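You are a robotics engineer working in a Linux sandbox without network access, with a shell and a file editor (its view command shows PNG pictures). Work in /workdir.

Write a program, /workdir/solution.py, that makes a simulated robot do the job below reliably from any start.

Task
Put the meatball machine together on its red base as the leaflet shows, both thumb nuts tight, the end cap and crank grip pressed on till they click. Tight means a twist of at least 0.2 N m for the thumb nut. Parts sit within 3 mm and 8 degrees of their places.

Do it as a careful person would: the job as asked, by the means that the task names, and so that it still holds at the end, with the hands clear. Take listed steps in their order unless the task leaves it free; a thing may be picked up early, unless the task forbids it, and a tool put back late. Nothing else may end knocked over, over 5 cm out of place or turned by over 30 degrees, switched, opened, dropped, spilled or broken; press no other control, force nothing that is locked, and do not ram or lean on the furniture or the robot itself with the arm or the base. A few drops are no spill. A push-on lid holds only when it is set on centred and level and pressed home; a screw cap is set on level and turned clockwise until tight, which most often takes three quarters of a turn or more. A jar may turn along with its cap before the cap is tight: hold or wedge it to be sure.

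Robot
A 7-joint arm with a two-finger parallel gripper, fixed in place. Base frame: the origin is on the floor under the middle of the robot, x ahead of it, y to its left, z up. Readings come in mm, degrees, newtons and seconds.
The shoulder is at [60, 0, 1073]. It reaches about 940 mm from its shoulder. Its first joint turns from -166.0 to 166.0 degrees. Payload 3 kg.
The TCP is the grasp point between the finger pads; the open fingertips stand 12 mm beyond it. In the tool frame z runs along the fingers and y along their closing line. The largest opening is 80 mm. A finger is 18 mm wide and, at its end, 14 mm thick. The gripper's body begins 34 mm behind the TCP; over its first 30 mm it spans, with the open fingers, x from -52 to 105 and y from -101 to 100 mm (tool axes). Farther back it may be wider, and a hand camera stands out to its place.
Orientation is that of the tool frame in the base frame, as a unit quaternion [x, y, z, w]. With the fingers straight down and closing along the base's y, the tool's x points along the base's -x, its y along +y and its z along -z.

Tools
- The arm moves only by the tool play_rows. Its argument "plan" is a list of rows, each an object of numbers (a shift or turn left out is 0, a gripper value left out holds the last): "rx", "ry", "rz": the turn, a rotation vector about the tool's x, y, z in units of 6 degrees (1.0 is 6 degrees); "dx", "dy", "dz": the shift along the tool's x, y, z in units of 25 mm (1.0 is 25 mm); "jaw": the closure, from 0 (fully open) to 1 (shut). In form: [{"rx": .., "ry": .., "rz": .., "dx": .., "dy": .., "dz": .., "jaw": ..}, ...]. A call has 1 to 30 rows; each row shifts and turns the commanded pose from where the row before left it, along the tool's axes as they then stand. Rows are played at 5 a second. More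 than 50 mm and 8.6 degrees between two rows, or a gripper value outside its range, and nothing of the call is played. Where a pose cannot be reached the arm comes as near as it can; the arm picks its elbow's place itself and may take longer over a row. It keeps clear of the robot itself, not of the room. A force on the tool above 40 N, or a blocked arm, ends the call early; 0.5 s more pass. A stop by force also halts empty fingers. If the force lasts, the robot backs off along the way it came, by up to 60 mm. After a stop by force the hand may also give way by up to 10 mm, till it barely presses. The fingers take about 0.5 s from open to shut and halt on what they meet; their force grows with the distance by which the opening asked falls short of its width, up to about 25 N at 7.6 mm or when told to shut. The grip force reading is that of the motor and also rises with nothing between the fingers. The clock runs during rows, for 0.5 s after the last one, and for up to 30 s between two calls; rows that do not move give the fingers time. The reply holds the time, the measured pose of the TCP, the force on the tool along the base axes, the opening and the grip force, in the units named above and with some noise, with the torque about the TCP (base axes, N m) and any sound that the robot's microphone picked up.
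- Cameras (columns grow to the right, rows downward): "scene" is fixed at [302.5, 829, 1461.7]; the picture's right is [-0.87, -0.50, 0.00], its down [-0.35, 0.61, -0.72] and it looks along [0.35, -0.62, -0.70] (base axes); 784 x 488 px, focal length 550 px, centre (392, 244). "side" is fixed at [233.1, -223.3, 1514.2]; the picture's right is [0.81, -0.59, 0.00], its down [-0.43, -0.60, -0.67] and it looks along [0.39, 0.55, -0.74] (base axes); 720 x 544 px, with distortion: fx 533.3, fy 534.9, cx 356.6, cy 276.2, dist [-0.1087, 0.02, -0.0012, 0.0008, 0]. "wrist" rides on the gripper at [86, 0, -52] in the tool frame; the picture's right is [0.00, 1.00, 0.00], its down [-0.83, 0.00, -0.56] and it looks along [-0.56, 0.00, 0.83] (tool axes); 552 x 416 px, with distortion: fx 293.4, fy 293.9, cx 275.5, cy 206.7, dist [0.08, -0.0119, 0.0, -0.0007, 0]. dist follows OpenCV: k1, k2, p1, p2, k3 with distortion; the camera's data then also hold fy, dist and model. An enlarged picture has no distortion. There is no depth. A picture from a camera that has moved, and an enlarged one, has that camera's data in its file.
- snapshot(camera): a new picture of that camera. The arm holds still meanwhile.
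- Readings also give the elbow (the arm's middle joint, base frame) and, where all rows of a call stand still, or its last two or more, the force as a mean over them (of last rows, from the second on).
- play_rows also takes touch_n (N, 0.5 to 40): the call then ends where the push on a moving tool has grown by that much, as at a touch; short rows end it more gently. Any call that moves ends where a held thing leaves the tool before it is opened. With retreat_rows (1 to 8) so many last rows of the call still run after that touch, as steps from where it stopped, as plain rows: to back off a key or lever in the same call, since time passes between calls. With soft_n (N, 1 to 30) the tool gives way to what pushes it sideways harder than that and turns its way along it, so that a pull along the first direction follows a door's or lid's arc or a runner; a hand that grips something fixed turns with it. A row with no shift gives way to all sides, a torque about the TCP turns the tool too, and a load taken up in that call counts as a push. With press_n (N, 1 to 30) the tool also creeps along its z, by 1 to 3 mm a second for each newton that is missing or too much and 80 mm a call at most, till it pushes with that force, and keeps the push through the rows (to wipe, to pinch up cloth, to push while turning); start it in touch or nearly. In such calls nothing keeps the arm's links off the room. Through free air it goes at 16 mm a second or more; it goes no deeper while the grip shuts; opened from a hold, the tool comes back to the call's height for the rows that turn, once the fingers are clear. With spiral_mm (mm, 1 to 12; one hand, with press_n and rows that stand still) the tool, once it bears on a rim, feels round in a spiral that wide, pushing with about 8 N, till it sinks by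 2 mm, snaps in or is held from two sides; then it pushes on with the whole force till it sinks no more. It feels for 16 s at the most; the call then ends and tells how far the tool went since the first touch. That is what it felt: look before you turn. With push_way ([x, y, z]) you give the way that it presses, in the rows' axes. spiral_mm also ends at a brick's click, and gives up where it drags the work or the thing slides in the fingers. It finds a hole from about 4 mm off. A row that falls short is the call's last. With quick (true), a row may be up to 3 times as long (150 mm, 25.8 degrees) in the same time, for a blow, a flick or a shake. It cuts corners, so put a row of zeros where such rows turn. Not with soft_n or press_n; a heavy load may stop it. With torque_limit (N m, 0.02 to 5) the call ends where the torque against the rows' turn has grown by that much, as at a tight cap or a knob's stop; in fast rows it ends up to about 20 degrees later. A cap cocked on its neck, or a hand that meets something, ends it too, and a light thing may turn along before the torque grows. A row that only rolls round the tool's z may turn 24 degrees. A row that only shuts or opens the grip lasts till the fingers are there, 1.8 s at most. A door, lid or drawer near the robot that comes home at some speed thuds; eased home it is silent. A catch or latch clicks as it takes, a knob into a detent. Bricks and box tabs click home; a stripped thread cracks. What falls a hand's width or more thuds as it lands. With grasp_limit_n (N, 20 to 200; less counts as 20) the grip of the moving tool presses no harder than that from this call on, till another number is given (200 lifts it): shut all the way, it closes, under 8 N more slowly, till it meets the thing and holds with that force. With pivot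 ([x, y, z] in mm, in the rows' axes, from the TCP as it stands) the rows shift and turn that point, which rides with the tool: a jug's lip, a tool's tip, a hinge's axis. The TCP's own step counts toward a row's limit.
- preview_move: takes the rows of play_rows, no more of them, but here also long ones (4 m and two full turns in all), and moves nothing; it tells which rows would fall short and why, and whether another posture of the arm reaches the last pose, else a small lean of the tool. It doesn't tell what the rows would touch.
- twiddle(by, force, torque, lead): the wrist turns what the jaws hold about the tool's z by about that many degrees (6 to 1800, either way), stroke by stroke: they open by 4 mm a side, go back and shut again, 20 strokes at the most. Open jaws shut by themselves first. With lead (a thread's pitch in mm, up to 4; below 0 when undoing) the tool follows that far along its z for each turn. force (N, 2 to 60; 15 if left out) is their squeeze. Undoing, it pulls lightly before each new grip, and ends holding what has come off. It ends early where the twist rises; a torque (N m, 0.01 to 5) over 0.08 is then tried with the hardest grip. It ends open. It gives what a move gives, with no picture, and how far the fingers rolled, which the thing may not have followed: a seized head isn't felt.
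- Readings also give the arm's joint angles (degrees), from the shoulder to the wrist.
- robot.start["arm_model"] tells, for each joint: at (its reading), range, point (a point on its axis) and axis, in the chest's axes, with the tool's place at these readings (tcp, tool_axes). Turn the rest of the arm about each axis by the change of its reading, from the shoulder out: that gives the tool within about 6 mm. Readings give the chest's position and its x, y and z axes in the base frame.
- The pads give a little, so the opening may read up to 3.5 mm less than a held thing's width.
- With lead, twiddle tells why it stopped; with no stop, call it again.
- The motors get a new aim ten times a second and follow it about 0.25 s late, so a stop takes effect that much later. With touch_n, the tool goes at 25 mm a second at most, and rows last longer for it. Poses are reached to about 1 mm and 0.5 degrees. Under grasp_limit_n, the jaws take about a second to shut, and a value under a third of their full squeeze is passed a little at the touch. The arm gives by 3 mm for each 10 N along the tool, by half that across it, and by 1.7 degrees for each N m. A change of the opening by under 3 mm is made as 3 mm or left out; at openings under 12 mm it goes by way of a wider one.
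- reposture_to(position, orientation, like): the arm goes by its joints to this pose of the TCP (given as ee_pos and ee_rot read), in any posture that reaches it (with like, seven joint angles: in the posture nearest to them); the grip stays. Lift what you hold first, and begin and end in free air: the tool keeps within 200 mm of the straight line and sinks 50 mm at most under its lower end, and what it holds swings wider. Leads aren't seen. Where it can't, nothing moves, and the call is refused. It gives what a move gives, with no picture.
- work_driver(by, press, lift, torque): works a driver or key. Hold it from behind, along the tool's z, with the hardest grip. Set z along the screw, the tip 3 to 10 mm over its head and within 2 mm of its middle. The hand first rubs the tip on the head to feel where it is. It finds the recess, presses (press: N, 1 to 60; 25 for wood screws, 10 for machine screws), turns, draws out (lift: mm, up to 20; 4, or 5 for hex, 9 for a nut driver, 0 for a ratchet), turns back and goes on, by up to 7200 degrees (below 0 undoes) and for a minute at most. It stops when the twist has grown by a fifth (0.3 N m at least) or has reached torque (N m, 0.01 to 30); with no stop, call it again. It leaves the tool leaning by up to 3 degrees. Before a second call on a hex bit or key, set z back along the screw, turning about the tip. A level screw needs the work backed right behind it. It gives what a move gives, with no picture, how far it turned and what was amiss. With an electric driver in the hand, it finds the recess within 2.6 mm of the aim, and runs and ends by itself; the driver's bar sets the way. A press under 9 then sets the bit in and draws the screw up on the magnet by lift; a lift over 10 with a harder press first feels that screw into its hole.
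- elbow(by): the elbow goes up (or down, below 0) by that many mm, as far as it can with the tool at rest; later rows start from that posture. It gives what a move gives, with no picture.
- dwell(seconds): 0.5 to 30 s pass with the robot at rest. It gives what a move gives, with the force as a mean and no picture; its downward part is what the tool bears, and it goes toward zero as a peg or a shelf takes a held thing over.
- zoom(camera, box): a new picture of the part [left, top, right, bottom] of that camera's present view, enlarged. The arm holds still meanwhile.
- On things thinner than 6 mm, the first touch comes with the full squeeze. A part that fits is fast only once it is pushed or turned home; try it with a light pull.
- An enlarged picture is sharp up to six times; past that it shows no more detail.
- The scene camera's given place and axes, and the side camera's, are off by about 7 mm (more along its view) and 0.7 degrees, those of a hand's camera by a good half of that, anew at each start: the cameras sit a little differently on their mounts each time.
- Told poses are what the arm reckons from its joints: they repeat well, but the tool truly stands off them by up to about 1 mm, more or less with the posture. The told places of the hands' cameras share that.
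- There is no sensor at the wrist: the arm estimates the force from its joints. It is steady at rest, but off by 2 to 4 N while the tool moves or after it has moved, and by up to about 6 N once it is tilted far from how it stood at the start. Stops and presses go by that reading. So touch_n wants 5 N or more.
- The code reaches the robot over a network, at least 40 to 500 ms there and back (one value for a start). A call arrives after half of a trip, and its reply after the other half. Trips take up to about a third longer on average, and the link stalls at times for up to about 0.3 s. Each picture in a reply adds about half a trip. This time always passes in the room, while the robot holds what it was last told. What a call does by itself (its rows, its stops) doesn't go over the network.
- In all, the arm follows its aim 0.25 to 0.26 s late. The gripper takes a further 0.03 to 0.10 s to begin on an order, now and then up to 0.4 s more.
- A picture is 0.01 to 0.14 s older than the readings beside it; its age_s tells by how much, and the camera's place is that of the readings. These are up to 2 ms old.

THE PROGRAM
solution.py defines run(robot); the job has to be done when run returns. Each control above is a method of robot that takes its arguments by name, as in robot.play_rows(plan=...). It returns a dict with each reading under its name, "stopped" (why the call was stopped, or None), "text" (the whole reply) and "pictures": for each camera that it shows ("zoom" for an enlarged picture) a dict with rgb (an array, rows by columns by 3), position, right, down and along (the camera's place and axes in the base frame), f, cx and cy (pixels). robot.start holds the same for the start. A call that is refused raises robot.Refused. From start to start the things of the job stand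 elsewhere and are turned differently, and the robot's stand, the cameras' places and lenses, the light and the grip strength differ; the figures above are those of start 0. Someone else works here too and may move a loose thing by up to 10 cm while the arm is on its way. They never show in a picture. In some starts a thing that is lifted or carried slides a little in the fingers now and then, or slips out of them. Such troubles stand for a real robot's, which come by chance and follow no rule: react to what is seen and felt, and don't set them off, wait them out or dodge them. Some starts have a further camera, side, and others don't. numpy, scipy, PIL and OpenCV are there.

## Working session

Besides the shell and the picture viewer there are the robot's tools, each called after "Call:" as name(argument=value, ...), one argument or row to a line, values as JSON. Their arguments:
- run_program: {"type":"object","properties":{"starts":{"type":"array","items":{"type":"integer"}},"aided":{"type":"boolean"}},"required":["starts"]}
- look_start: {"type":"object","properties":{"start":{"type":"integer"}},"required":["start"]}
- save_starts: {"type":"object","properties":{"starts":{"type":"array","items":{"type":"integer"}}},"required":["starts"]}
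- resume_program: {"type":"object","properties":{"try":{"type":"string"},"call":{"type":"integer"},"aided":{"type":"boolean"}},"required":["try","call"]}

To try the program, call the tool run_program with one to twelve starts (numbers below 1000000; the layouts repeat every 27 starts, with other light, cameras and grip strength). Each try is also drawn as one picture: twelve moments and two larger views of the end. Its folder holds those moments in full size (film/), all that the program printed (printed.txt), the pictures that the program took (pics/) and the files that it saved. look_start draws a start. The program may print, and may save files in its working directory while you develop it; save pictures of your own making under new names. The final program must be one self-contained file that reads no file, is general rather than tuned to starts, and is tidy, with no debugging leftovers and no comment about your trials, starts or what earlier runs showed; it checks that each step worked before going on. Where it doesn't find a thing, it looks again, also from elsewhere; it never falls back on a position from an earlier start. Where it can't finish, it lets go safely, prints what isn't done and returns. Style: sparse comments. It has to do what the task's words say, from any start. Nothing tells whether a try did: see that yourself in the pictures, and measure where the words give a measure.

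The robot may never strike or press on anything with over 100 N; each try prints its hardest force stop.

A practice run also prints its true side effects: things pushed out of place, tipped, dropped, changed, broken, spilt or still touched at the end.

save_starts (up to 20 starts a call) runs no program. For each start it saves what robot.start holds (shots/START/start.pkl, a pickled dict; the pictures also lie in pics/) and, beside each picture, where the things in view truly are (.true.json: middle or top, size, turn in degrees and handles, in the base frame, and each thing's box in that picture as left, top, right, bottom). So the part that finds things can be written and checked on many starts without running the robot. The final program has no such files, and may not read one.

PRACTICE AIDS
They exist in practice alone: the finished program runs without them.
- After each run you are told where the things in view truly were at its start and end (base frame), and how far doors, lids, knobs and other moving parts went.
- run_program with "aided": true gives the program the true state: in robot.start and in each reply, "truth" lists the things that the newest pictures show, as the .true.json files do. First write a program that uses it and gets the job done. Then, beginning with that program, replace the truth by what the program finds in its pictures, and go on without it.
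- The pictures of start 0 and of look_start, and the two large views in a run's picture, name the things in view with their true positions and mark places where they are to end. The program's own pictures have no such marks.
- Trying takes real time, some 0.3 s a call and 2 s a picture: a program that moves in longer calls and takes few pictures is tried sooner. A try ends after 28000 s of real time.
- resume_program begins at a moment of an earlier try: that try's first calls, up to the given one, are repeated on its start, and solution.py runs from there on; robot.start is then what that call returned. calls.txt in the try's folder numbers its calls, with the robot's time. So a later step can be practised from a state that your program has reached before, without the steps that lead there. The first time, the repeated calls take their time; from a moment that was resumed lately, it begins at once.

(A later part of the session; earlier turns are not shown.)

```bash
cd /workdir/dev; cat p8_job.py
```

```text
# ---------------------------------------------------------------- looking around

SEEN = 0.35  # the least quality with which a part counts as seen


def box_points(shape, pose, margin=0):
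    return apply(pose, list(itertools.product(*zip(shape.lo - margin, shape.hi + margin))))


class Scout:
    WIDE = (((-250, -270, 430), (-270, -50, 0)), ((-300, 20, 450), (-250, -30, 0)), ((0, 20, 470), (0, -30, 0)),
            ((300, 20, 450), (250, -30, 0)), ((250, -270, 430), (270, -50, 0)), ((0, -290, 430), (0, -40, 0)))
    CLOSE = ((-190, -100, 270), (0, -290, 220), (190, -100, 270), (0, -60, 350))
    AREA = np.array(list(itertools.product(range(-460, 461, 20), range(-280, 241, 20), [0])))
    ROUNDS = np.array(list(itertools.product((-260, 0, 260), (-150, 80), [0])) + [(-500, -50, 0), (500, -50, 0)])

    def __init__(self, arm):
        self.arm = arm

    @property
    def world(self):
        return self.arm.world

    def pictures(self, stations, points):
        """Pictures of some points from stations, each an eye and a target; all are in the board's frame."""
        board, views = self.world.board, []
        for eye, target in stations:
            way = board[:3, :3] @ np.subtract(eye, target)
            distance = np.linalg.norm(way)
            inward = unit((self.arm.kinematics.shoulder - apply(board, eye)) * (1, 1, 0))
            for lean in (0, 0.15, 0.3, 0.5):
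                q = self.arm.vantage(apply(board, target), [unit(way) + lean * inward], (distance, 0.88 * distance))
                if q is not None:
                    with contextlib.suppress(Trouble):
                        self.arm.travel(q)
                        views.append(self.arm.picture(apply(board, points), 2))
                    break
        if len(views) < 2:
            raise Trouble("the arm couldn't look around")
        return views

    def first_sight(self, pictures):
        """A rough pose of the base; if the first pictures don't show it, the arm pans from high up."""
        arm, views = self.arm, [View(p, Mount()) for p in pictures.values()]
        high = arm.raised(arm.q, 130)
        pans = [] if high is None else [high + (pan, 0, 0, 0, 0, 0, 0) for pan in (-60, -30, 30, 0)]
        while (base := find_base(views)) is None:
            if not pans:
                raise Trouble("the red base wasn't found")
            arm.repose(pans.pop())
            views += [View(arm.call('snapshot', camera=camera)['pictures'][camera], Mount()) for camera in ('wrist', 'scene')]
        return base

    def set_up(self, pictures):
        """Finds the base, the camera's true seat, the things that stand around and the parts."""
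        def landmarks(base):
            return [(BASE, base)] + [(SHAPES[kind], base @ shift(HOMES[kind])) for kind in ('carrier plate', 'bridge bar')]

        world = self.arm.world = World(self.first_sight(pictures))
        wide = self.pictures(self.WIDE, self.AREA)
        base = find_base(wide)
        base = world.base if base is None else base
        world.base = world.board = fit(landmarks(base), wide, (0.3, 0.3, 2, 6, 6, 1), play=2, fine=1) @ base
        world.clutter = np.r_[cloth_points(world.board, wide), leaflet_points(world.board, wide)]
        points = list(itertools.product((-100, 100), (-200, 65), (0, 20))) + [(x, 0, 195) for x in (-70, 70)]
        close = self.pictures([(eye, (0, -70, 20)) for eye in self.CLOSE], points)
        world.base = world.board = calibrate(landmarks(world.base), wide + close, self.arm.mount)[0]
        if support([(BASE, world.base)], close)[0] < 0.3:
            raise Trouble("the red base wasn't recognised from near by")
        world.clutter = np.r_[cloth_points(world.board, wide), leaflet_points(world.board, wide)]
        seek(world, STEPS, wide, cells_over(world.board, (-450, -270), (450, 210)))
        world.doubts += [apply(world.board, HOMES[name]) for name in world.missing() if name in HOMES]
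        self.search(STEPS)

    def sight_machine(self, views):
        """Takes up the machine's place from pictures. Returns False if they show that it isn't about there."""
        world = self.world
        still = [name for name in world.fitted if name not in SWINGING]
        machine, others = [(BASE, world.base)] + world.placed(still), world.things(still)[2:]

        def fitted(spread):
            move = fit(machine, views, spread, others, play=0.2)
            return *support([(shape, move @ pose) for shape, pose in machine], views, others), move

        share, length, move = fitted((0.01, 0.01, 0.3, 1.5, 1.5, 0.5))
        if length < 300:
            return True
        if share < 0.45 and (wider := fitted((0.01, 0.01, 4, 10, 10, 0.5)))[0] > share + 0.08:
            share, _, move = wider
        if share > 0.28:
            world.move_machine(move)
        return share > 0.28

    def sight_crank(self, views):
        """Takes up how the crank stands, as it may sag or swing round. Returns False if it isn't to be seen."""
        world, shape, seat = self.world, SHAPES['crank'], self.world.seat('crank')
        if 'crank' not in world.fitted:
            return True
        riders = [name for name in SWINGING[1:] if name in world.poses and gap(world.poses[name], world.seat(name))[0] < 10]
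        others = world.things(('crank', *riders))

        def fitted(yaw, sag, spread):
            swung = seat @ turn(EZ, yaw) @ inv(seat)
            blockers = others + [(rider, swung @ pose) for rider, pose in world.placed(riders)]
            start = swung @ seat @ shift(0, 0, sag / 8) @ turn(EY, sag)
            pose = fit([(shape, start)], views, spread, blockers, start, play=0.1) @ start
            return quality('crank', pose, views, blockers), pose

        if support([(shape, seat)], views, others + world.placed(riders))[1] < 120:
            return True
        best = max((fitted(0, sag, (2, 1.5, 4, 0.8, 0.8, 0.4)) for sag in (1, 4.5)), key=lambda f: f[0])
        if best[0] < 0.42:
            other = max((fitted(yaw, 1, (2, 3, 4, 0.8, 0.8, 1)) for yaw in range(0, 360, 8)), key=lambda f: f[0])
            best = other if other[0] > best[0] + 0.08 else best
        if best[0] < 0.27:
            return False
        swung = seat @ turn(EZ, heading(inv(seat) @ best[1])) @ inv(seat)
        world.poses.update({'crank': best[1], **{name: swung @ world.poses[name] for name in riders}})
        return True

    def confirm_machine(self, views):
        if not (self.sight_machine(views) and self.sight_crank(views)):
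            self.world.doubts.append(self.world.base[:3, 3])
            raise Trouble("the machine isn't as it was left")

    def find_machine(self):
        views = self.pictures(self.WIDE, self.AREA)
        base = find_base(views)
        if base is not None:
            off = inv(self.world.base) @ base
            self.world.move_machine(self.world.base @ shift(*off[:2, 3], 0) @ turn(EZ, wrap(heading(off), 180)) @ inv(self.world.base))
        if not self.sight_machine(views):
            raise Trouble("the machine wasn't found again")

    def review_machine(self, views):
        """Checks the machine, and that the part which went on last is still in its place."""
        world = self.world
        if not self.sight_machine(views):
            self.find_machine()
        self.sight_crank(views)
        for name in world.fitted[-1:]:
            kind, pose, others = kind_of(name), world.poses[name], world.things((name,))
            in_view = support([(SHAPES[kind], pose)], views, others)[1] > 8 * SHAPES[kind].reach
            if in_view and polish(kind, pose, views, others, (1.5, 1.5, 3, 0.7, 0.7, 0.7))[0] < 0.25:
                world.fitted.remove(name)

    def look_near(self, point):
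        """Checks the things around a point, and looks there for the parts that are missing."""
        world = self.world
        x, y, _ = apply(inv(world.board), point)
        stations = [((x + dx, y + dy, 380), (x, y, 0)) for dx, dy in ((-160, -40), (0, -190), (160, -40), (0, 30))]
        views = self.pictures(stations, list(itertools.product((x - 160, x + 160), (y - 160, y + 160), [0])))
        cells = cells_over(world.board, (x - 150, y - 150), (x + 150, y + 150))
        if np.linalg.norm((point - world.base[:3, 3])[:2]) < 220:
            self.review_machine(views)
            ledges = {round(STEPS[name].seat[2] + shape_of(name).hi[2]) for name in world.fitted}
            cells += [cell for z in {17, *ledges} for cell in cells_over(world.base, (-90, -60), (90, 60), (z - 8, z - 4, z))]
        for name in world.loose():
            kind, others = kind_of(name), world.things((name,))
            if support([(SHAPES[kind], world.poses[name])], views, others)[1] > 8 * SHAPES[kind].reach:
                worth, world.poses[name] = polish(kind, world.poses[name], views, others, (4, 4, 4, 1.5, 1.5, 1))
                if worth < SEEN:
                    del world.poses[name]
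        if world.missing():
            seek(world, world.missing(), views, cells)

    def search(self, names):
        """Looks at the places that are in doubt, then all over the table till these parts are found."""
        while self.world.doubts:
            self.look_near(self.world.doubts.pop())
        for point in sorted(apply(self.world.board, self.ROUNDS), key=lambda p: np.linalg.norm(p - self.arm.pose[:3, 3])):
            if set(names) & set(self.world.missing()):
                with contextlib.suppress(Trouble):
                    self.look_near(point)

    def resting(self, name, views, spread):
        """Fits a part where it lies. Returns whether the last picture shows it."""
        kind, others, last = kind_of(name), self.world.things((name,)), self.world.poses[name]
        best = polish(kind, last, views, others, spread)
        if len(views) == 1:
            best = best_twin(kind, best, views, others, 0.04)
        pose = self.world.poses[name] = levelled(kind, best, views, others)[1]
        if quality(kind, pose, views[-1:], others) < SEEN:
            self.world.lose(name, last[:3, 3])
        return name in self.world.poses

    def look_at_crank(self):
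        self.confirm_machine([self.arm.picture(box_points(SHAPES['crank'], self.world.seat('crank'), 45))])

    def inspect(self, name):
        """Measures where a part on the machine is. Returns how far it stands above its seat."""
        world, kind, left = self.world, kind_of(name), self.world.poses[name]
        views = [self.arm.picture(box_points(SHAPES[kind], world.seat(name), 35))]
        self.confirm_machine(views)
        seat, others = world.seat(name), world.things((name,))
        level = frame(swing(left[:3, 2], EZ)[:3, :3] @ left[:3, :3], seat[:3, 3])
        tried = [polish(kind, shift(z * EZ) @ level, views, others, (1.5, 1.5, 3, 0.7, 0.7, 0.7)) for z in {0, STEPS[name].proud}]
        worth, pose = polish(kind, left, views, others, (5, 5, 5, 3, 3, 3))
        worth, world.poses[name] = max(tried + [(worth - 0.07, pose)], key=lambda t: t[0])
        if worth < 0.3:
            world.lose(name, seat[:3, 3])
            raise Trouble(f"the {kind} isn't seen in its place")
        return world.poses[name][2, 3] - seat[2, 3]


# ---------------------------------------------------------------- the job

class Job:
    ATTEMPTS = 14
    ROLL = (-195, 105)  # the stretch of the last joint that a stroke on a nut may use

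    def __init__(self, robot):
        self.pictures = robot.start['pictures']
        self.arm = Arm(robot)
        self.scout = Scout(self.arm)
        self.shut_in = {}
        self.askew = set()  # parts that look set on, but have to be set on anew

    @property
    def world(self):
        return self.arm.world

    @property
    def planner(self):
        return Planner(self.world, self.arm.kinematics)

    def take(self, plan):
        """Takes a part up. Returns False if a close look shows it elsewhere than the plan has it."""
        arm, world, name = self.arm, self.world, plan.name
        planned = world.poses[name]
        hold = inv(planned) @ plan.pick.tool
        arm.jaws(plan.pick.opening)
        arm.travel(plan.pick.posture, -plan.pick.tool[:3, 2])
        views = []
        for back, spread in ((APPROACH, (5, 5, 5, 3, 3, 2)), (28, (3, 3, 3, 1, 1, 1))):
            arm.creep(world.poses[name] @ hold @ shift(0, 0, -back), clear=True)
            views.append(arm.picture(box_points(shape_of(name), world.poses[name], 8)))
            if not self.scout.resting(name, views, spread) or np.any(np.greater(gap(world.poses[name] @ hold, plan.pick.tool), (5, 10))):
                arm.back_out()
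                return False
        tool = world.poses[name] @ hold
        arm.creep(tool @ shift(0, 0, -24), clear=True)
        arm.settle(tool @ shift(0, 0, -24))
        try:
            self.grasp(plan, tool)
        except Trouble:
            world.mishaps.append(tool)
            world.doubts += [planned[:3, 3]] * (name in world.poses)
            raise
        self.check_hold(10)
        return True

    def grasp(self, plan, tool):
        arm, name = self.arm, plan.name
        if arm.creep(tool, speed=15) and gap(arm.pose, tool)[0] > 2:
            raise Trouble(f'the fingers met something at the {kind_of(name)}')
        arm.jaws(0)
        if not max(EMPTY, plan.grip.width - (6 if plan.grip.cost < 5 else 30)) < arm.width < plan.grip.width + 3:
            raise Trouble(f"the fingers didn't get the {kind_of(name)}")
        pose, start = self.world.poses.pop(name), arm.pose
        arm.held = name, inv(tool) @ pose
        if arm.creep(shift(plan.lift) @ start, touch=15):
            arm.creep(start, speed=15)
            arm.held, self.world.poses[name] = None, pose
            raise Trouble(f"the {kind_of(name)} doesn't come free")
        arm.exit = arm.pose[:3, 3], EZ

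    def check_hold(self, margin, also=()):
        """Measures how the part sits in the fingers, as it may have slid or swung. Returns the picture."""
        (name, hold), tool = self.arm.held, self.arm.pose
        kind, others = kind_of(name), self.world.things()
        view = self.arm.picture(np.array([*box_points(SHAPES[kind], tool @ hold, margin), *also]))
        axes = tool @ shift(0, 0, 3)

        def fitted(start, spread):
            pose = fit([(SHAPES[kind], start)], [view], spread, others, axes, play=0.1) @ start
            return quality(kind, pose, [view], others), pose

        best = fitted(tool @ hold, (1, 3, 1, 1, 0.4, 1))
        for swung in (0, 12, -12, 25, -25, 45, -45, 70, -70):
            if best[0] < 0.45 or not swung:
                other = fitted(axes @ turn(EY, swung) @ inv(axes) @ tool @ hold, (3, 8, 3, 5, 1, 5))
                best = other if other[0] > best[0] + 0.04 else best
        if best[0] < 0.25:
            raise Trouble(f"the {kind} isn't seen in the fingers")
        self.arm.held = name, inv(tool) @ best[1]
        view.blockers.append((SHAPES[kind], best[1]))
        return view

    def stand_for(self, goal, final):
        """Where the hand has to be to set the part down as it is held, and the way up from there."""
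< truncated lines 292-305 >
...goal, stand.opening

    def let_go(self, opening):
        arm = self.arm
        self.world.poses[arm.held[0]], arm.held = arm.carried, None
        arm.jaws(opening)
        arm.back_out(8)

    def lay_down(self, goal):
        arm, name = self.arm, self.arm.held[0]
        goal, opening = self.bring(goal, False)
        with contextlib.suppress(Trouble):
            self.check_hold(10)
        tool = goal @ inv(arm.held[1])
        if np.any(np.greater(gap(tool, shift(-60 * EZ) @ arm.pose), (15, 12))):
            raise Trouble(f'the {kind_of(name)} has swung in the fingers')
        if not arm.creep(shift(8 * EZ) @ tool):
            arm.creep(shift(-2 * EZ) @ tool, speed=10)
        self.let_go(opening)
        self.scout.resting(name, [arm.picture(box_points(shape_of(name), self.world.poses[name], 25))], (5, 5, 8, 4, 4, 1))

    def set_aside(self):
        """Lays the held part down: if the fingers are in the way from a little height, and at worst just as it is held."""
        name, now = self.arm.held[0], self.arm.carried
        for as_held, height in ((False, 0), (False, 5), (True, 0), (True, 8), (True, 20)):
            for pose in itertools.islice(self.planner.resting_poses(name, now, as_held=as_held), 40):
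                if self.stand_for(shift(height * EZ) @ pose, False):
                    self.lay_down(shift(height * EZ) @ pose)
                    return
        raise Trouble(f'there is no place to lay the {kind_of(name)} down')

    def gates(self, name, goal, views):
        """The poses in which a part passes into each of its mates, from where the pictures show them."""
        world, gates = self.world, []
        before = world.base
        self.scout.confirm_machine(views)
        for mate, height in STEPS[name].gates.items():
            point = np.array([*STEPS[name].seat[:2], height])
            if mate == 'base':
                point = apply(world.base, point)
            else:
                pose, others = world.poses[mate], world.things((mate,))
                move = fit([(shape_of(mate), pose)], views, (0.5, 0.5, 0.3, 0.8, 0.8, 0.2), others, pose, play=0.1)
                pose = world.poses[mate] = move @ pose
                point = apply(pose, point - STEPS[mate].seat)
            gates.append(frame((world.base @ inv(before) @ goal)[:3, :3], point))
        return gates

    def line_up(self, name, goal):
        """Hovers with the held part just over its mate, till pictures show it to be in line."""
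        arm, shape = self.arm, shape_of(name)
        views = [self.check_hold(6, box_points(shape, goal, 30))]
        for _ in range(4):
            gates = self.gates(name, goal, views[-2:])
            goal, hover = gates[0], shift(7 * EZ) @ gates[0] @ inv(arm.held[1])
            distance, twist = gap(arm.pose, hover)
            if distance < 1.4 and twist < 1 and len(views) > 1:
                break
            if twist > 15:
                raise Trouble(f'the {kind_of(name)} has swung in the fingers')
            if distance > 12:
                arm.creep(frame(hover[:3, :3], (*hover[:2, 3], max(arm.pose[2, 3], hover[2, 3]))), clear=True)
            arm.creep(hover, clear=True)
            arm.settle(hover)
            views.append(self.check_hold(6, box_points(shape, shift(-25 * EZ) @ gates[0], 15)))
        return gates

    def lower(self, name, gates):
        """Lowers the held part through its gates. Returns the pose in which it should come to rest."""
        arm, step = self.arm, STEPS[name]
        heights = list(step.gates.values())
        seat = shift((step.seat[2] + step.proud - heights[-1]) * EZ) @ gates[-1]
        path = [(shift(-4 * EZ) @ gates[0], 10)]
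        if len(gates) > 1:
            path += [(shift((heights[1] - heights[0] + 3) * EZ) @ gates[0], 15), (shift(EZ) @ gates[1], 8)]
        if path[-1][0][2, 3] > seat[2, 3] + 12:
            path.append((shift(6 * EZ) @ seat, 20))
        path = [(pose, speed) for pose, speed in path if pose[2, 3] > seat[2, 3]] + [(shift(-2.5 * EZ) @ seat, 10)]
        for pose, speed in path:
            if arm.creep(pose @ inv(arm.held[1]), speed=speed):
                break
        return seat

    def ease_in(self, name):
        """Presses the held part down lightly, and twists it about its axis."""
        arm = self.arm
        down = (-arm.pose[2, :3]).tolist()
        if kind_of(name) == 'thumb nut':
            arm.roll(min(0, self.ROLL[1] - 200 - arm.q[6]))
            arm.roll(192, press_n=6)
        else:
            twist = 0 if kind_of(name) in REVERSIBLE[1:] else 6
            goals = [about(arm.carried[:3, 3], turn(EZ, k * twist)) @ arm.aim for k in (0, 1, -1, 1, -1, 0)]
            arm.line(*goals, degrees=3, press_n=8, push_way=down)

    def put_in(self, goal):
        arm, name = self.arm, self.arm.held[0]
        goal, opening = self.bring(goal, True)
        arm.heard = ''
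        self.askew.discard(name)
        for _ in range(2):
            gates = self.line_up(name, goal)
            seat = self.lower(name, gates)
            if arm.carried[2, 3] > seat[2, 3] + 1.2:
                self.ease_in(name)
            if arm.carried[2, 3] < seat[2, 3] + 2:
                self.let_go(opening)
                self.scout.inspect(name)
                return
            goal = frame(arm.carried[:3, :3] if kind_of(name) in ROUND else goal[:3, :3], goal[:3, 3])
            goal = about(goal[:3, 3], swing(goal[:3, 2], EZ)) @ goal
            arm.creep(shift((gates[0][2, 3] + 12 - arm.carried[2, 3]) * EZ) @ arm.pose, touch=15, clear=True)
        self.world.doubts.append(self.world.base[:3, 3])
        raise Trouble(f"the {kind_of(name)} didn't go in")

    def come_over(self, name, height, width, opening):
        """Brings the empty hand over a part on the machine. Returns the tool's pose at a height on the part's axis."""
        arm, world = self.arm, self.world
        level = frame(world.base[:3, :3], world.poses[name][:3, 3])
        site = Site(world, arm.kinematics, name, level, 40 * EZ, False)
        stand = site.stand(Grip(0, shift(0, 0, height) @ DOWN, width), likenesses(kind_of(name)))
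        if not stand:
            raise Trouble(f"the hand can't get over the {kind_of(name)}")
        arm.jaws(opening)
        arm.travel(stand.posture)
        self.scout.inspect(name)
        return frame(stand.tool[:3, :3], apply(world.poses[name], (0, 0, height)))

    def square_up(self):
        """Turns the spindle till it stands as in the leaflet, with the flats of its square along the base."""
        arm, world, name = self.arm, self.world, 'feed spindle'
        tool = self.come_over(name, 116, 10, 24)
        for _ in range(4):
            arm.creep(shift(22 * EZ) @ tool, clear=True)
            views, others = [arm.picture(box_points(SQUARE, world.poses[name], 6))], world.things((name,))
            starts = [world.poses[name] @ turn(EZ, yaw) for yaw in range(-45, 45, 10)]
            tried = [fit([(SQUARE, pose)], views, (0.3, 0.3, 5, 1, 1, 0.5), others, play=0.1, fine=0.15) @ pose for pose in starts]
            world.poses[name] = max(tried, key=lambda pose: support([(SQUARE, pose)], views, others, 0.3)[0])
            off = heading(inv(world.base) @ world.poses[name])
            if abs(off) < 2:
                break
            roll = np.mean(self.ROLL) - off / 2 - arm.q[6]
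            arm.roll(roll + wrap(heading(inv(arm.aim) @ world.poses[name]) - roll, 90))
            tool = frame(arm.aim[:3, :3], apply(world.poses[name], (0, 0, 116)))
            arm.settle(shift(22 * EZ) @ tool)
            arm.creep(tool, speed=15, clear=True)
            arm.jaws(0)
            arm.roll(off, 8)
            arm.jaws(24)
            tool = tool @ turn(EZ, off)
            world.poses[name] = world.poses[name] @ turn(EZ, -off)
        arm.back_out()

    def tighten(self, name):
        """Screws a nut down in strokes, till three in a row end at the torque asked for."""
        arm, (back, front) = self.arm, self.ROLL
        tool = self.come_over(name, 15.5, 25, 34)
        arm.settle(shift(40 * EZ) @ tool)
        arm.creep(tool, speed=15, clear=True)
        left, stops = self.world.poses[name][2, 3] - self.world.seat(name)[2, 3], 0
        for _ in range(16):
            arm.roll(back - arm.q[6])
            arm.jaws(0)
            if not 21 < arm.width < 28:
                raise Trouble("the fingers didn't get the thumb nut")
            start = arm.q[6]
            stops = stops + 1 if arm.roll(front - start, torque_limit=0.25) else 0
            if stops == 3:
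                arm.roll(min(35, front - arm.q[6]), 5)
                break
            sunk = min(left, (arm.q[6] - start) / 360)
            left -= sunk
            arm.jaws(34)
            arm.line(shift(-sunk * EZ) @ arm.aim)
        arm.jaws(34)
        arm.back_out()

    def press_home(self, name):
        """Presses a part on with the shut fingertips, harder and harder till it clicks."""
        arm = self.arm
        tool = self.come_over(name, shape_of(name).hi[2] + 15, 0, 0)
        arm.creep(tool, clear=True)
        arm.creep(shift(-8 * EZ) @ tool, speed=10)
        for force in (12, 20, 30):
            if not arm.clicked:
                arm.play([{'dz': 0.0}] * 10, press_n=force)
        if not arm.clicked:
            arm.line(shift(-20 * EZ) @ arm.aim, step=2)
        arm.line(shift(10 * EZ) @ arm.aim, step=5)
        arm.back_out()
        if not arm.clicked:
            self.askew.add(name)
            self.scout.inspect(name)
            raise Trouble(f"the {name} didn't click")

    def swing_crank(self):
        """Takes the crank's pin between the open fingers, and leads it round toward the right post."""
        arm, world = self.arm, self.world
        name, width, height = ('crank grip', 23, 36) if 'crank grip' in world.fitted else ('crank', 8, 32)
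        arc = float(np.clip(-world.crank_turn(), -40, 40))
        world.leeway += 0.5 * (abs(arc) < 8)
        fork = shift(PIN * (name == 'crank'), 0, height) @ turn(EZ, arc / 2) @ DOWN
        site = Site(world, arm.kinematics, name, world.seat(name), 40 * EZ, False)
        stand = site.reach(site.openings(world.seat(name) @ fork @ np.array([turn(EZ, 0), turn(EZ, 180)]), width))
        if not stand:
            raise Trouble("the hand can't get over the crank")
        arm.jaws(stand.opening)
        arm.travel(stand.posture)
        before = world.seat(name)
        self.scout.look_at_crank()
        tool = world.seat(name) @ inv(before) @ stand.tool
        if gap(tool, stand.tool)[0] < 6:
            arm.creep(tool, speed=15, clear=True)
            arm.jaws(width + 5)
            turns = np.linspace(0, arc + math.copysign(2, arc), 8)
            points = [apply(about(world.base[:3, 3], turn(EZ, yaw)), tool[:3, 3]) for yaw in turns]
            arm.line(*(frame(tool[:3, :3], point) for point in points), step=3, touch_n=8)
            arm.jaws(stand.opening)
            arm.back_out()
            self.scout.look_at_crank()

    def finish(self, name):
        """Makes a part fast that has been set on, and notes it as fitted."""
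        if STEPS[name].proud:
            (self.tighten if kind_of(name) == 'thumb nut' else self.press_home)(name)
            if self.scout.inspect(name) > 2 and kind_of(name) == 'thumb nut':
                raise Trouble("the thumb nut isn't down on the bridge bar")
        self.world.fitted.append(name)

    def advance(self, name):
        """Makes one move toward having a part in its place."""
        self.scout.search([name])
        if name not in self.world.poses:
            raise Trouble(f"the {kind_of(name)} wasn't found")
        if name in self.world.fitted:
            self.swing_crank()
            return
        if self.world.is_set_on(name) and name not in self.askew:
            self.finish(name)
            return
        planner, plan = self.planner, None
        self.shut_in.pop(name, None)
        for other in set(self.shut_in) & set(self.world.poses):
            source = planner.source(other)
            plan = planner.hardship(source) < self.shut_in[other] - 2 and planner.lay_aside(source)
            if plan:
                del self.shut_in[other]
                break
        plan = plan or planner.next_move(name)
        if not plan:
            self.world.doubts.append(self.world.poses[name][:3, 3])
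            raise Trouble(f'no way was found to take the {kind_of(name)}')
        if plan.final and name == 'crank' and self.world.height(self.world.poses[name][:3, 3]) < 100:
            self.square_up()
        if self.take(plan):
            (self.put_in if plan.final else self.lay_down)(plan.goal)

    def recover(self):
        """Gets the hand back into free air, and empty."""
        arm = self.arm
        arm.call('dwell', seconds=0.5)
        arm.aim = arm.pose
        if not arm.held and arm.reading['grasp_force'] > 3:
            arm.jaws(arm.width + 10)
        arm.back_out(25)
        if arm.held:
            with contextlib.suppress(Trouble):
                self.check_hold(15)
        if arm.held:
            self.set_aside()

    def assemble(self):
        attempts, troubled = collections.Counter(), False
        while name := self.world.due():
            attempts[name] += 1
            if attempts[name] > self.ATTEMPTS:
                raise Trouble(f"the {kind_of(name)} couldn't be fitted")
            try:
                if troubled:
                    self.recover()
                troubled = False
                self.advance(name)
            except Exception as trouble:
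                print(f'{name}: {trouble}')
                troubled = True
            if 'pop' in self.arm.heard and 'end cap' in self.world.fitted:
                self.arm.heard = ''
                self.world.fitted.remove('end cap')
                self.world.doubts.append(self.world.base[:3, 3])

    def withdraw(self):
        """Lets go of whatever is held, and takes the hand up and away."""
        arm = self.arm
        with contextlib.suppress(Trouble):
            self.recover()
        with contextlib.suppress(Trouble):
            if arm.held:
                arm.creep(shift(-self.world.height(arm.pose[:3, 3]) * EZ) @ arm.pose)
                self.let_go(arm.width + 10)
        with contextlib.suppress(Trouble):
            q = arm.raised(arm.q, 100)
            if q is not None and self.world:
                arm.travel(q)

    def run(self):
        try:
            self.scout.set_up(self.pictures)
            self.shut_in = self.planner.shut_in()
            self.assemble()
        except Trouble as trouble:
            print(f'Stopped: {trouble}.')
        self.withdraw()
        left = [name for name in STEPS if not self.world or name not in self.world.fitted]
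        print(f"Not fitted: {', '.join(left)}." if left else 'The machine is put together.')


def run(robot):
    Job(robot).run()
```

```bash
cd /workdir/dev; sed -n 288,310p p8_job.py; cat p6_world.py p4c_search.py
```

```text
        return view

    def stand_for(self, goal, final):
        """Where the hand has to be to set the part down as it is held, and the way up from there."""
        name, hold = self.arm.held
        turns = likenesses(kind_of(name))
        site, grip = self.planner.target(name, goal, final), Grip(0, inv(hold), self.arm.width + 1.5)
        site.least = -1.5 if final else 0
        return site.stand(grip, turns[:1]) or site.stand(grip, turns)

    def bring(self, goal, final):
        """Carries the held part to above a goal. Returns how it will sit there, and the opening that lets it go."""
        stand = self.stand_for(goal, final)
        if not stand:
            raise Trouble(f"the {kind_of(self.arm.held[0])} can't be set down as it is held")
        goal = stand.tool @ self.arm.held[1]
        self.arm.travel(stand.posture)
        return goal, stand.opening

    def let_go(self, opening):
        arm = self.arm
        self.world.poses[arm.held[0]], arm.held = arm.carried, None
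        arm.jaws(opening)
# ---------------------------------------------------------------- what is where, and what would collide

HAND = Shape([Block((-23, -103, -112), (23, 103, -34)), Block((-32, -60, -112), (32, 60, -62)),
              Block((-53, -18, -86), (-29, 18, -47)), Block((75, -15, -87), (107, 15, -50)),
              Block((20, -6, -100), (80, 6, -65)), Block((-25, -92, -155), (25, 106, -112)), rod(46, -265, -112)])
# Balls that cover the forearm: how far back from the wrist, how far aside, and the radius.
FOREARM = np.array([(0, -8, 54), (0, 35, 54), (0, 78, 56), (60, 82, 46), (120, 72, 44), (175, 30, 58), (230, 0, 62),
                    (300, 0, 65), (390, 0, 80)])


@functools.cache
def fingers(opening, travel=0):
    """The fingers at an opening, with the room that they pass through in closing by travel."""
    def pair(x, near, far, z0, z1):
        near, far = (opening - travel) / 2 + near, opening / 2 + far
        return Block((-x, near, z0), (x, far, z1)), Block((-x, -far, z0), (x, -near, z1))
    return Shape([*pair(9, 0, 14.6, -9, 12), *pair(10, 7, 21, -17, -9), *pair(10.5, 11, 27, -34, -17)])


def corners(shape):
    if 'corners' not in shape.cache:
        shape.cache['corners'] = np.array([c for s in shape.solids for c in itertools.product(*zip(s.lo, s.hi))])
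    return shape.cache['corners']


class World:
    def __init__(self, base):
        self.base = self.board = base
        self.poses = {}
        self.fitted = []
        self.clutter = np.zeros((0, 3))
        self.doubts = []  # places that want another look
        self.mishaps = []  # poses of the tool in which a grip has failed
        self.leeway = 2  # degrees by which the crank may stand off
        self.rim = np.concatenate([p for p, _ in BOARD.solids[0].creases(3) if p[:, 2].min() == 0])

    def crank_turn(self):
        return heading(inv(self.base) @ self.poses['crank']) if 'crank' in self.fitted else 0

    def seat(self, name):
        return self.base @ turn(EZ, self.crank_turn() * (name in SWINGING)) @ shift(STEPS[name].seat)

    def due(self):
        """The part whose turn it is; once the cap holds the crank level, that includes a crank that has swung round."""
        if 'end cap' in self.fitted and abs(self.crank_turn()) > self.leeway:
            return 'crank'
        return next((name for name in STEPS if name not in self.fitted), None)

    def is_set_on(self, name):
        """Whether a part is in its seat, or so on top of it that it can be screwed or pressed home."""
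        off, middle = inv(self.seat(name)) @ self.poses[name], shape_of(name).middle
        x, y, z = apply(off, middle) - middle
        turned = abs(wrap(heading(off), 360 / len(likenesses(kind_of(name)))))
        proud = STEPS[name].proud
        aside, tilt = (4.5, 10) if proud else (3.5, 7.6)
        return math.hypot(x, y) < aside and -4.5 < z < proud + 2.2 and max(angle(off[:3, 2], EZ), turned) < tilt

    def move_machine(self, move):
        self.base = move @ self.base
        self.poses.update({name: move @ self.poses[name] for name in self.fitted})

    def lose(self, name, point):
        self.poses.pop(name, None)
        self.doubts.append(point)

    def missing(self):
        return [name for name in STEPS if name not in self.poses]

    def before(self, name):
        """The world as it will be when this part's turn comes."""
        future = copy.copy(self)
        future.fitted = list(STEPS)[:list(STEPS).index(name)]
        future.poses = {**self.poses, **{other: self.seat(other) for other in future.fitted if other not in self.fitted}}
        return future

    def loose(self):
        return [name for name in self.poses if name not in self.fitted]

    def placed(self, names):
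        return [(shape_of(name), self.poses[name]) for name in names]

    def top(self):
        return max(apply(pose, shape.hi)[2] for shape, pose in [(BASE, self.base)] + self.placed(self.fitted))

    def things(self, skip=()):
        fixed = [(BASE, self.base), (HOLDERS, self.board)]
        return fixed + self.placed(name for name in self.poses if name not in skip)

    def cloud(self, skip=()):
        return np.concatenate([apply(pose, shape.skin()) for shape, pose in self.things(skip)]
                              + [apply(self.board, self.rim), self.clutter])

    def height(self, points):
        """How far points are above the board or, beside it, the table."""
        p = apply(inv(self.board), points)
        return p[..., 2] + 10 * np.any((p[..., :2] < BOARD.lo[:2]) | (p[..., :2] > BOARD.hi[:2]), -1)

    def has_room_for(self, shape, pose):
        """Whether a part can be there: neither sunk into anything nor afloat."""
        skin = apply(pose, shape.skin())
        rooms = [other.nearest(apply(inv(where), skin), 10) for other, where in self.things()]
        inside = sum(np.mean(other.distance(apply(inv(where), skin)) < 0) for other, where in self.things())
        return inside < 0.2 and -6 < min(*rooms, self.height(skin).min()) < 4

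    def hand_room(self, cloud, tool, opening, cap):
        local = apply(inv(tool), cloud)
        for shape in (fingers(round(opening)), HAND):
            cap = min(shape.nearest(local, cap), self.height(apply(tool, corners(shape))).min())
        return cap

    def part_room(self, cloud, shape, pose, cap):
        return min(shape.nearest(apply(inv(pose), cloud), cap), self.height(apply(pose, shape.skin())).min())

    def arm_room(self, cloud, kinematics, q):
        points, axes = kinematics.joints(kinematics.links(q))
        back = axes[4] * np.sign(axes[4] @ (points[3] - points[5]))
        balls, radii = points[5] + FOREARM[:, :2] @ (back, axes[5]), FOREARM[:, 2]
        near = within(cloud, balls.min(0) - 110, balls.max(0) + 110)
        apart = np.linalg.norm(near[:, None] - balls, axis=2).min(0, initial=110)
        return np.min(np.minimum(apart, self.height(balls)) - radii)


def kind_of(name):
    return name.rstrip('12 ')


def shape_of(name):
    return SHAPES[kind_of(name)]


def leaflet_points(base, views):
    """Points on the card that leans behind the board, found by its red drawings; if it isn't, on where it may stand."""
    spots = np.c_[np.r_[RED_DRAWINGS, RED_DRAWINGS + (-40, 35)], np.zeros(2 * len(RED_DRAWINGS))]
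    reds = [cv2.GaussianBlur((tints(v.rgb)[0] > 0.3).astype(np.float32), (0, 0), v.focal[0] / 70) for v in views]
    lean, pose = turn(EX, 60), base @ shift(0, 220, -6)
    for scale in (1, 0.1):
        places = scale * np.array(list(itertools.product(range(-300, 301, 6), range(-100, 121, 5), [0])))
        found = []
        for yaw in scale * np.arange(-30, 31, 2):
            points = apply(pose, places[:, None] + apply(turn(EZ, yaw) @ lean, spots))
            seen = np.mean([cv2.remap(red, v.project(points)[0].astype(np.float32), None, cv2.INTER_LINEAR)
                            for red, v in zip(reds, views)], 0)
            score = seen @ np.repeat((1, -1), len(RED_DRAWINGS)) / len(RED_DRAWINGS)
            found.append((score.max(), pose @ shift(places[score.argmax()]) @ turn(EZ, yaw)))
        score, pose = max(found, key=lambda f: f[0])
    pose, half = (pose, 214) if score > 0.08 else (base @ shift(0, 170, -6), 380)
    return apply(pose @ lean, list(itertools.product(np.linspace(-half, half, 100), np.r_[-4:60:4, 60:305:8], [0])))


def cloth_points(base, views):
    """Points on any heap of red cloth beside the board."""
    cell, heights = 8, np.arange(-5, 160, 10)
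    grid = np.stack(np.meshgrid(np.arange(-720, 720, cell), np.arange(-260, 400, cell), heights, indexing='ij'), -1)
    votes, against = np.zeros((2, *grid.shape[:3]))
    for view in views:
        red = cv2.morphologyEx((tints(view.rgb)[0] > 0.45).astype(np.uint8), cv2.MORPH_CLOSE, np.ones((15, 15), np.uint8))
        red = np.maximum(2 * view.masked(), red)
        uv, depth = view.project(apply(base, grid))
        seen = view.inside(uv) & (depth > 50)
        value = red[tuple(np.where(seen, uv[..., k], 0).astype(int) for k in (1, 0))]
        votes += seen & (value == 1)
        against += seen & (value == 0)
    solid = (votes > 0) & (against == 0)
    foot = solid[..., 0] & np.any(np.abs(grid[:, :, 0, :2] - BOARD.middle[:2]) > (BOARD.hi - BOARD.middle)[:2] - 20, -1)
    foot = cv2.morphologyEx(foot.astype(np.uint8), cv2.MORPH_OPEN, np.ones((5, 5), np.uint8))
    solid &= (heights < 15 + 1.3 * cell * cv2.distanceTransform(foot, cv2.DIST_L2, 3)[..., None]) & (foot[..., None] > 0)
    inner = solid & np.roll(solid, -1, 2)
    for axis, step in itertools.product((0, 1), (1, -1)):
        inner &= np.roll(solid, step, axis)
    return apply(base, grid[solid & ~inner])


# ---------------------------------------------------------------- finding loose parts

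def has_colour(rgb, colour):
    red, brass, blue = tints(rgb)
    if colour == 'red':
        return red > 0.6
    if colour == 'brass':
        return (brass > 0.25) & (red < 0.6)
    plain = (red < 0.3) & (brass < 0.3) & (blue < 0.3)
    return plain & (rgb.max(-1) < 95) if colour == 'black' else plain


def colour_share(shape, pose, views, colour, blockers):
    shares = [np.ones(1, bool)]
    for view in views:
        eye, points = view.pose[:3, 3], shape.skin()[::len(shape.skin()) // 120 + 1]
        points = points[np.sum(shape.normals(points) * unit(apply(inv(pose), eye) - points), 1) > 0.4]
        points = apply(pose, points)
        for other, where in ((shape, pose), *blockers, *view.blockers):
            points = points[~other.hides(apply(inv(where), points), apply(inv(where), eye))]
        uv = view.project(points)[0]
        u, v = np.round(uv[view.inside(uv)]).astype(int).T
        shares.append(has_colour(view.rgb[v, u], colour))
    return np.concatenate(shares).mean()


def quality(kind, pose, views, blockers):
    """How well the pictures bear out that a part is there; about 0.6 when it is, under 0.35 when it isn't."""
    shape = SHAPES[kind]
    share, length = support([(shape, pose)], views, blockers)
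    tint = colour_share(shape, pose, views, COLOURS.get(kind, 'plain'), blockers)
    return share * min(1, tint / (0.15 if kind == 'barrel' else 0.4)) * length / (length + 0.3 * shape.reach)


def polish(kind, start, views, blockers, spread=(8, 8, 8, 2, 2, 2)):
    """Fits a part. Returns the quality and the pose."""
    pose = fit([(SHAPES[kind], start)], views, spread, blockers) @ start
    return quality(kind, pose, views, blockers), pose


def twins(kind):
    """Turns after which a part looks much the same from afar."""
    turns = [turn(EX, 180)] * (kind not in REVERSIBLE) + [turn(axis, 12) for axis in (EX, EY, -EX, -EY)]
    if kind in ROUND and SHAPES[kind].reach < 22:
        turns += [turn(EZ, 137.5 * k) @ turn(EY, math.degrees(math.acos(1 - k / 20))) for k in range(1, 40)]
    return turns + [turn(EZ, roll) for roll in {'feed spindle': range(45, 360, 45), 'die plate': (30, 60)}.get(kind, ())]


def best_twin(kind, best, views, blockers, lead):
    """The best of a fit and the fits of its twins, which have to beat it by a lead."""
    first, middle = best, SHAPES[kind].middle
    for twin in twins(kind) if best[0] > 0.2 else ():
        other = polish(kind, first[1] @ about(middle, twin), views, blockers, (12, 12, 12, 2, 2, 2))
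        best = other if other[0] > max(best[0], first[0] + lead) else best
    return best if best is first else best_twin(kind, best, views, blockers, 0.02)


def levelled(kind, best, views, blockers):
    """A part that stands nearly level is taken to be level, unless the pictures speak against it."""
    worth, pose = best
    if angle(pose[:3, 2], EZ) > 10 or kind == 'feed spindle':
        return best
    level = about(apply(pose, SHAPES[kind].middle), swing(pose[:3, 2], EZ)) @ pose
    level = polish(kind, level, views, blockers, (0.02, 0.02, 2, 1.5, 1.5, 1.5))
    return level if level[0] > worth - 0.025 else best


class Chart:
    """A view's edges by direction, blurred, and without those of the things that are known."""
    BINS, GRID, PAD = 12, 1.5, 90

    def __init__(self, view, distance):
        self.view = view
        self.scale = min(1, distance / view.focal[0] / self.GRID)
        gx, gy = view.slopes
        a, b = np.sum(gx * gx - gy * gy, 2), np.sum(2 * gx * gy, 2)
        power = np.hypot(a, b) + 1e-12
        clear = view.clearness(np.sqrt(power)) / power ** 2
        spread = cv2.getStructuringElement(cv2.MORPH_ELLIPSE, (2 * round(0.7 / self.scale) + 1,) * 2)
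        maps = []
        for double in np.arange(self.BINS) * 2 * np.pi / self.BINS:
            along = np.maximum(a * math.cos(double) + b * math.sin(double), 0) ** 2 * clear
            small = cv2.resize(cv2.dilate(along, spread), None, fx=self.scale, fy=self.scale, interpolation=cv2.INTER_AREA)
            maps.append(cv2.GaussianBlur(small, (0, 0), 0.7))
        maps = np.array(maps)
        maps = np.maximum(maps - 0.7 * cv2.GaussianBlur(maps.mean(0), (0, 0), 4), 0)
        self.maps = np.pad((maps * 255).astype(np.uint8), ((0, 0), (self.PAD,) * 2, (self.PAD,) * 2))
        self.open = np.pad(1 - cv2.resize(view.masked(), maps.shape[:0:-1], interpolation=cv2.INTER_NEAREST), self.PAD)
        self.maps *= self.open
        self.coloured = self.maps

    def favour(self, colour):
        """Weighs the edges by whether that colour lies next to them."""
        mask = has_colour(self.view.rgb, colour).astype(np.float32)
        if colour == 'plain':
            mask += 0.5 * (tints(self.view.rgb)[2] >= 0.3)
        mask = cv2.resize(mask, None, fx=self.scale, fy=self.scale, interpolation=cv2.INTER_AREA)
        self.coloured = (self.maps * np.pad(cv2.dilate(mask, np.ones((5, 5), np.uint8)), self.PAD)).astype(np.uint8)

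    def pixels(self, points):
        return (self.view.project(points)[0] + 0.5) * self.scale - 0.5 + self.PAD

    def bins(self, along):
        return np.round(np.arctan2(along[..., 0], -along[..., 1]) / np.pi * self.BINS).astype(int) % self.BINS

    def cover(self, shape, pose, image):
        points = apply(pose, shape.skin())
        points = points[self.view.project(points)[1] > 10]
        if len(points):
            size = 2 * math.ceil(1.5 * self.scale * self.view.focal[0] / self.view.project(points)[1].min()) + 1
            u, v = np.clip(np.round(self.pixels(points)).astype(int), 0, np.array(image.shape[::-1]) - 1).T
            mask = np.zeros_like(image)
            mask[v, u] = 1
            image[cv2.dilate(mask, np.ones((size, size), np.uint8)) > 0] = 0

    def explain(self, shape, pose, solid=True):
        """Takes a thing's edges out, and dims what else its picture covers."""
        if solid:
            bare = np.ones_like(self.open)
            self.cover(shape, pose, bare)
            self.maps[:, bare == 0] = self.maps[:, bare == 0] * 0.6
        _, uv, normals = self.view.outline(shape, pose, 1.5)
        for (u, v), k in zip(np.round(uv * self.scale).astype(int) + self.PAD, self.bins(normals[:, ::-1] * (1, -1))):
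            self.maps[np.arange(k - 2, k + 3) % self.BINS, v - 2:v + 3, u - 2:u + 3] = 0

    def holds(self, places):
        middle = places.mean(0)
        u, v = np.round(self.pixels(middle)).astype(int)
        return (self.view.inside(self.view.project(middle)[0], 5 / self.scale) and self.open[v, u]
                and self.patch(places)[2].max() < 2 * self.PAD)

    def patch(self, places):
        uv = np.round(self.pixels(places)).astype(int)
        return uv, uv.min(0), np.ptp(uv, axis=0) + 1

    def busy(self, places):
        _, (u, v), (w, h) = self.patch(places)
        return np.count_nonzero(self.coloured[:, v:v + h, u:u + w].max(0) > 90)

    def scores(self, shape, rests, places):
        """For each way of resting and each place, how much of the shape's outline is there."""
        middle = places.mean(0)
        eyes = unit(self.view.pose[:3, 3] - middle) @ rests[:, :3, :3]
        sketch = np.array([shape.sketch(eye) for eye in eyes]) @ rests[:, None, :3, :3].transpose(0, 1, 3, 2)
        points = sketch[:, 0] + rests[:, None, :3, 3] + middle
        at = self.pixels(points)
        bins = self.bins(self.pixels(points + 0.1 * sketch[:, 1]) - at)
        uv, corner, size = self.patch(places)
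        windows = np.lib.stride_tricks.sliding_window_view(self.coloured, size[::-1], (1, 2))
        at = np.clip(np.round(at - self.pixels(middle) + corner).astype(int), 0, np.array(windows.shape[2:0:-1]) - 1)
        sums = np.array([windows[k, p[:, 1], p[:, 0]].sum(0, dtype=np.uint16).ravel() for k, p in zip(bins, at)])
        return sums[:, (uv - corner) @ (1, size[0])] * np.float32(1 / 255 / at.shape[1])


@functools.cache
def rests_of(kind, usual):
    """Ways in which a part may lie, as poses with its middle over the origin and its lowest point at zero."""
    shape, (tilts, rolls) = SHAPES[kind], RESTS[kind][not usual]
    rests = []
    for tilt, roll in itertools.product(tilts, rolls):
        if tilt == 0 and roll and kind not in FLAT:
            continue
        count = shape.reach * (math.sin(math.radians(tilt)) if kind in ROUND else 1)
        for yaw in np.linspace(0, 360, max(1, round(count)), endpoint=False):
            pose = turn(EZ, yaw) @ turn(EY, tilt) @ turn(EX if kind in FLAT else EZ, roll) @ shift(-shape.middle)
            rests.append(shift(0, 0, -apply(pose, shape.skin())[:, 2].min()) @ pose)
    return np.array(rests)


def candidates(kind, rests, charts, cells, count):
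    """The likeliest poses of a part in some cells, each given as the places in it."""
    found = []
    for chart in charts:
        chart.favour(COLOURS.get(kind, 'plain'))
    for places in cells:
        middle = places.mean(0)
        seeing = sorted((c for c in charts if c.holds(places)), key=lambda c: np.linalg.norm(c.view.pose[:3, 3] - middle))[:4]
        if sum(c.busy(places) > 15 for c in seeing) < max(2, len(seeing) - 1):
            continue
        for stance in np.unique(np.round(rests[:, 2, 2])):
            some = rests[np.round(rests[:, 2, 2]) == stance]
            score = sum(c.scores(SHAPES[kind], some, places) for c in seeing) / (len(seeing) + 0.3)
            rest, place = np.unravel_index(score.argmax(), score.shape)
            found.append((score[rest, place], shift(places[place]) @ some[rest]))
    return sorted(found, key=lambda f: -f[0])[:count]


def seek(world, names, views, cells):
    """Looks for parts, the plainest to see first, and enters those that are found in the world."""
    middle = np.mean([c[0] for c in cells], 0)
    charts = [Chart(v, min(np.linalg.norm(v.pose[:3, 3] - middle), 1.2 * (v.pose[2, 3] - middle[2]))) for v in views]
    for chart in charts:
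        chart.explain(BOARD, world.board, False)
        for shape, pose in world.things():
            chart.explain(shape, pose, shape is not HOLDERS)
    for usual, count, enough in ((True, 5, 0.45), (False, 8, 0.4), (False, 16, 0.33)):
        for name in sorted(names, key=lambda n: list(RESTS).index(kind_of(n))):
            if name in world.poses:
                continue
            kind, things = kind_of(name), world.things()
            rests = rests_of(kind, True) if usual else np.concatenate([rests_of(kind, True), rests_of(kind, False)])
            starts = [pose for _, pose in candidates(kind, rests, charts, cells, count)]
            starts += [world.board @ shift(HOMES[kind]) @ turn(EZ, roll) for roll in RESTS[kind][0][1] if kind in HOMES]
            if world.fitted and name == world.due():
                starts.append(shift(STEPS[name].proud * EZ) @ world.seat(name))
            tried = [polish(kind, pose, views, things) for pose in starts]
            tried = [t for t in tried if world.has_room_for(SHAPES[kind], t[1])]
            if tried:
                best = polish(kind, max(tried, key=lambda t: t[0])[1], views, things)
                worth, pose = levelled(kind, best_twin(kind, best, views, things, 0.005), views, things)
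                if worth > enough and world.has_room_for(SHAPES[kind], pose):
                    upturned = kind in REVERSIBLE and pose[2, 2] < -0.2
                    world.poses[name] = pose @ about(SHAPES[kind].middle, turn(EX, 180 * upturned))
                    for chart in charts:
                        chart.explain(SHAPES[kind], pose, True)


def cells_over(ground, lo, hi, heights=range(-10, 15, 4), size=60):
    block = np.array(list(itertools.product(*[np.arange(0, size, 2.5)] * 2, heights)))
    return [apply(ground, block + (x, y, 0)) for x in np.arange(lo[0], hi[0], size) for y in np.arange(lo[1], hi[1], size)]
```

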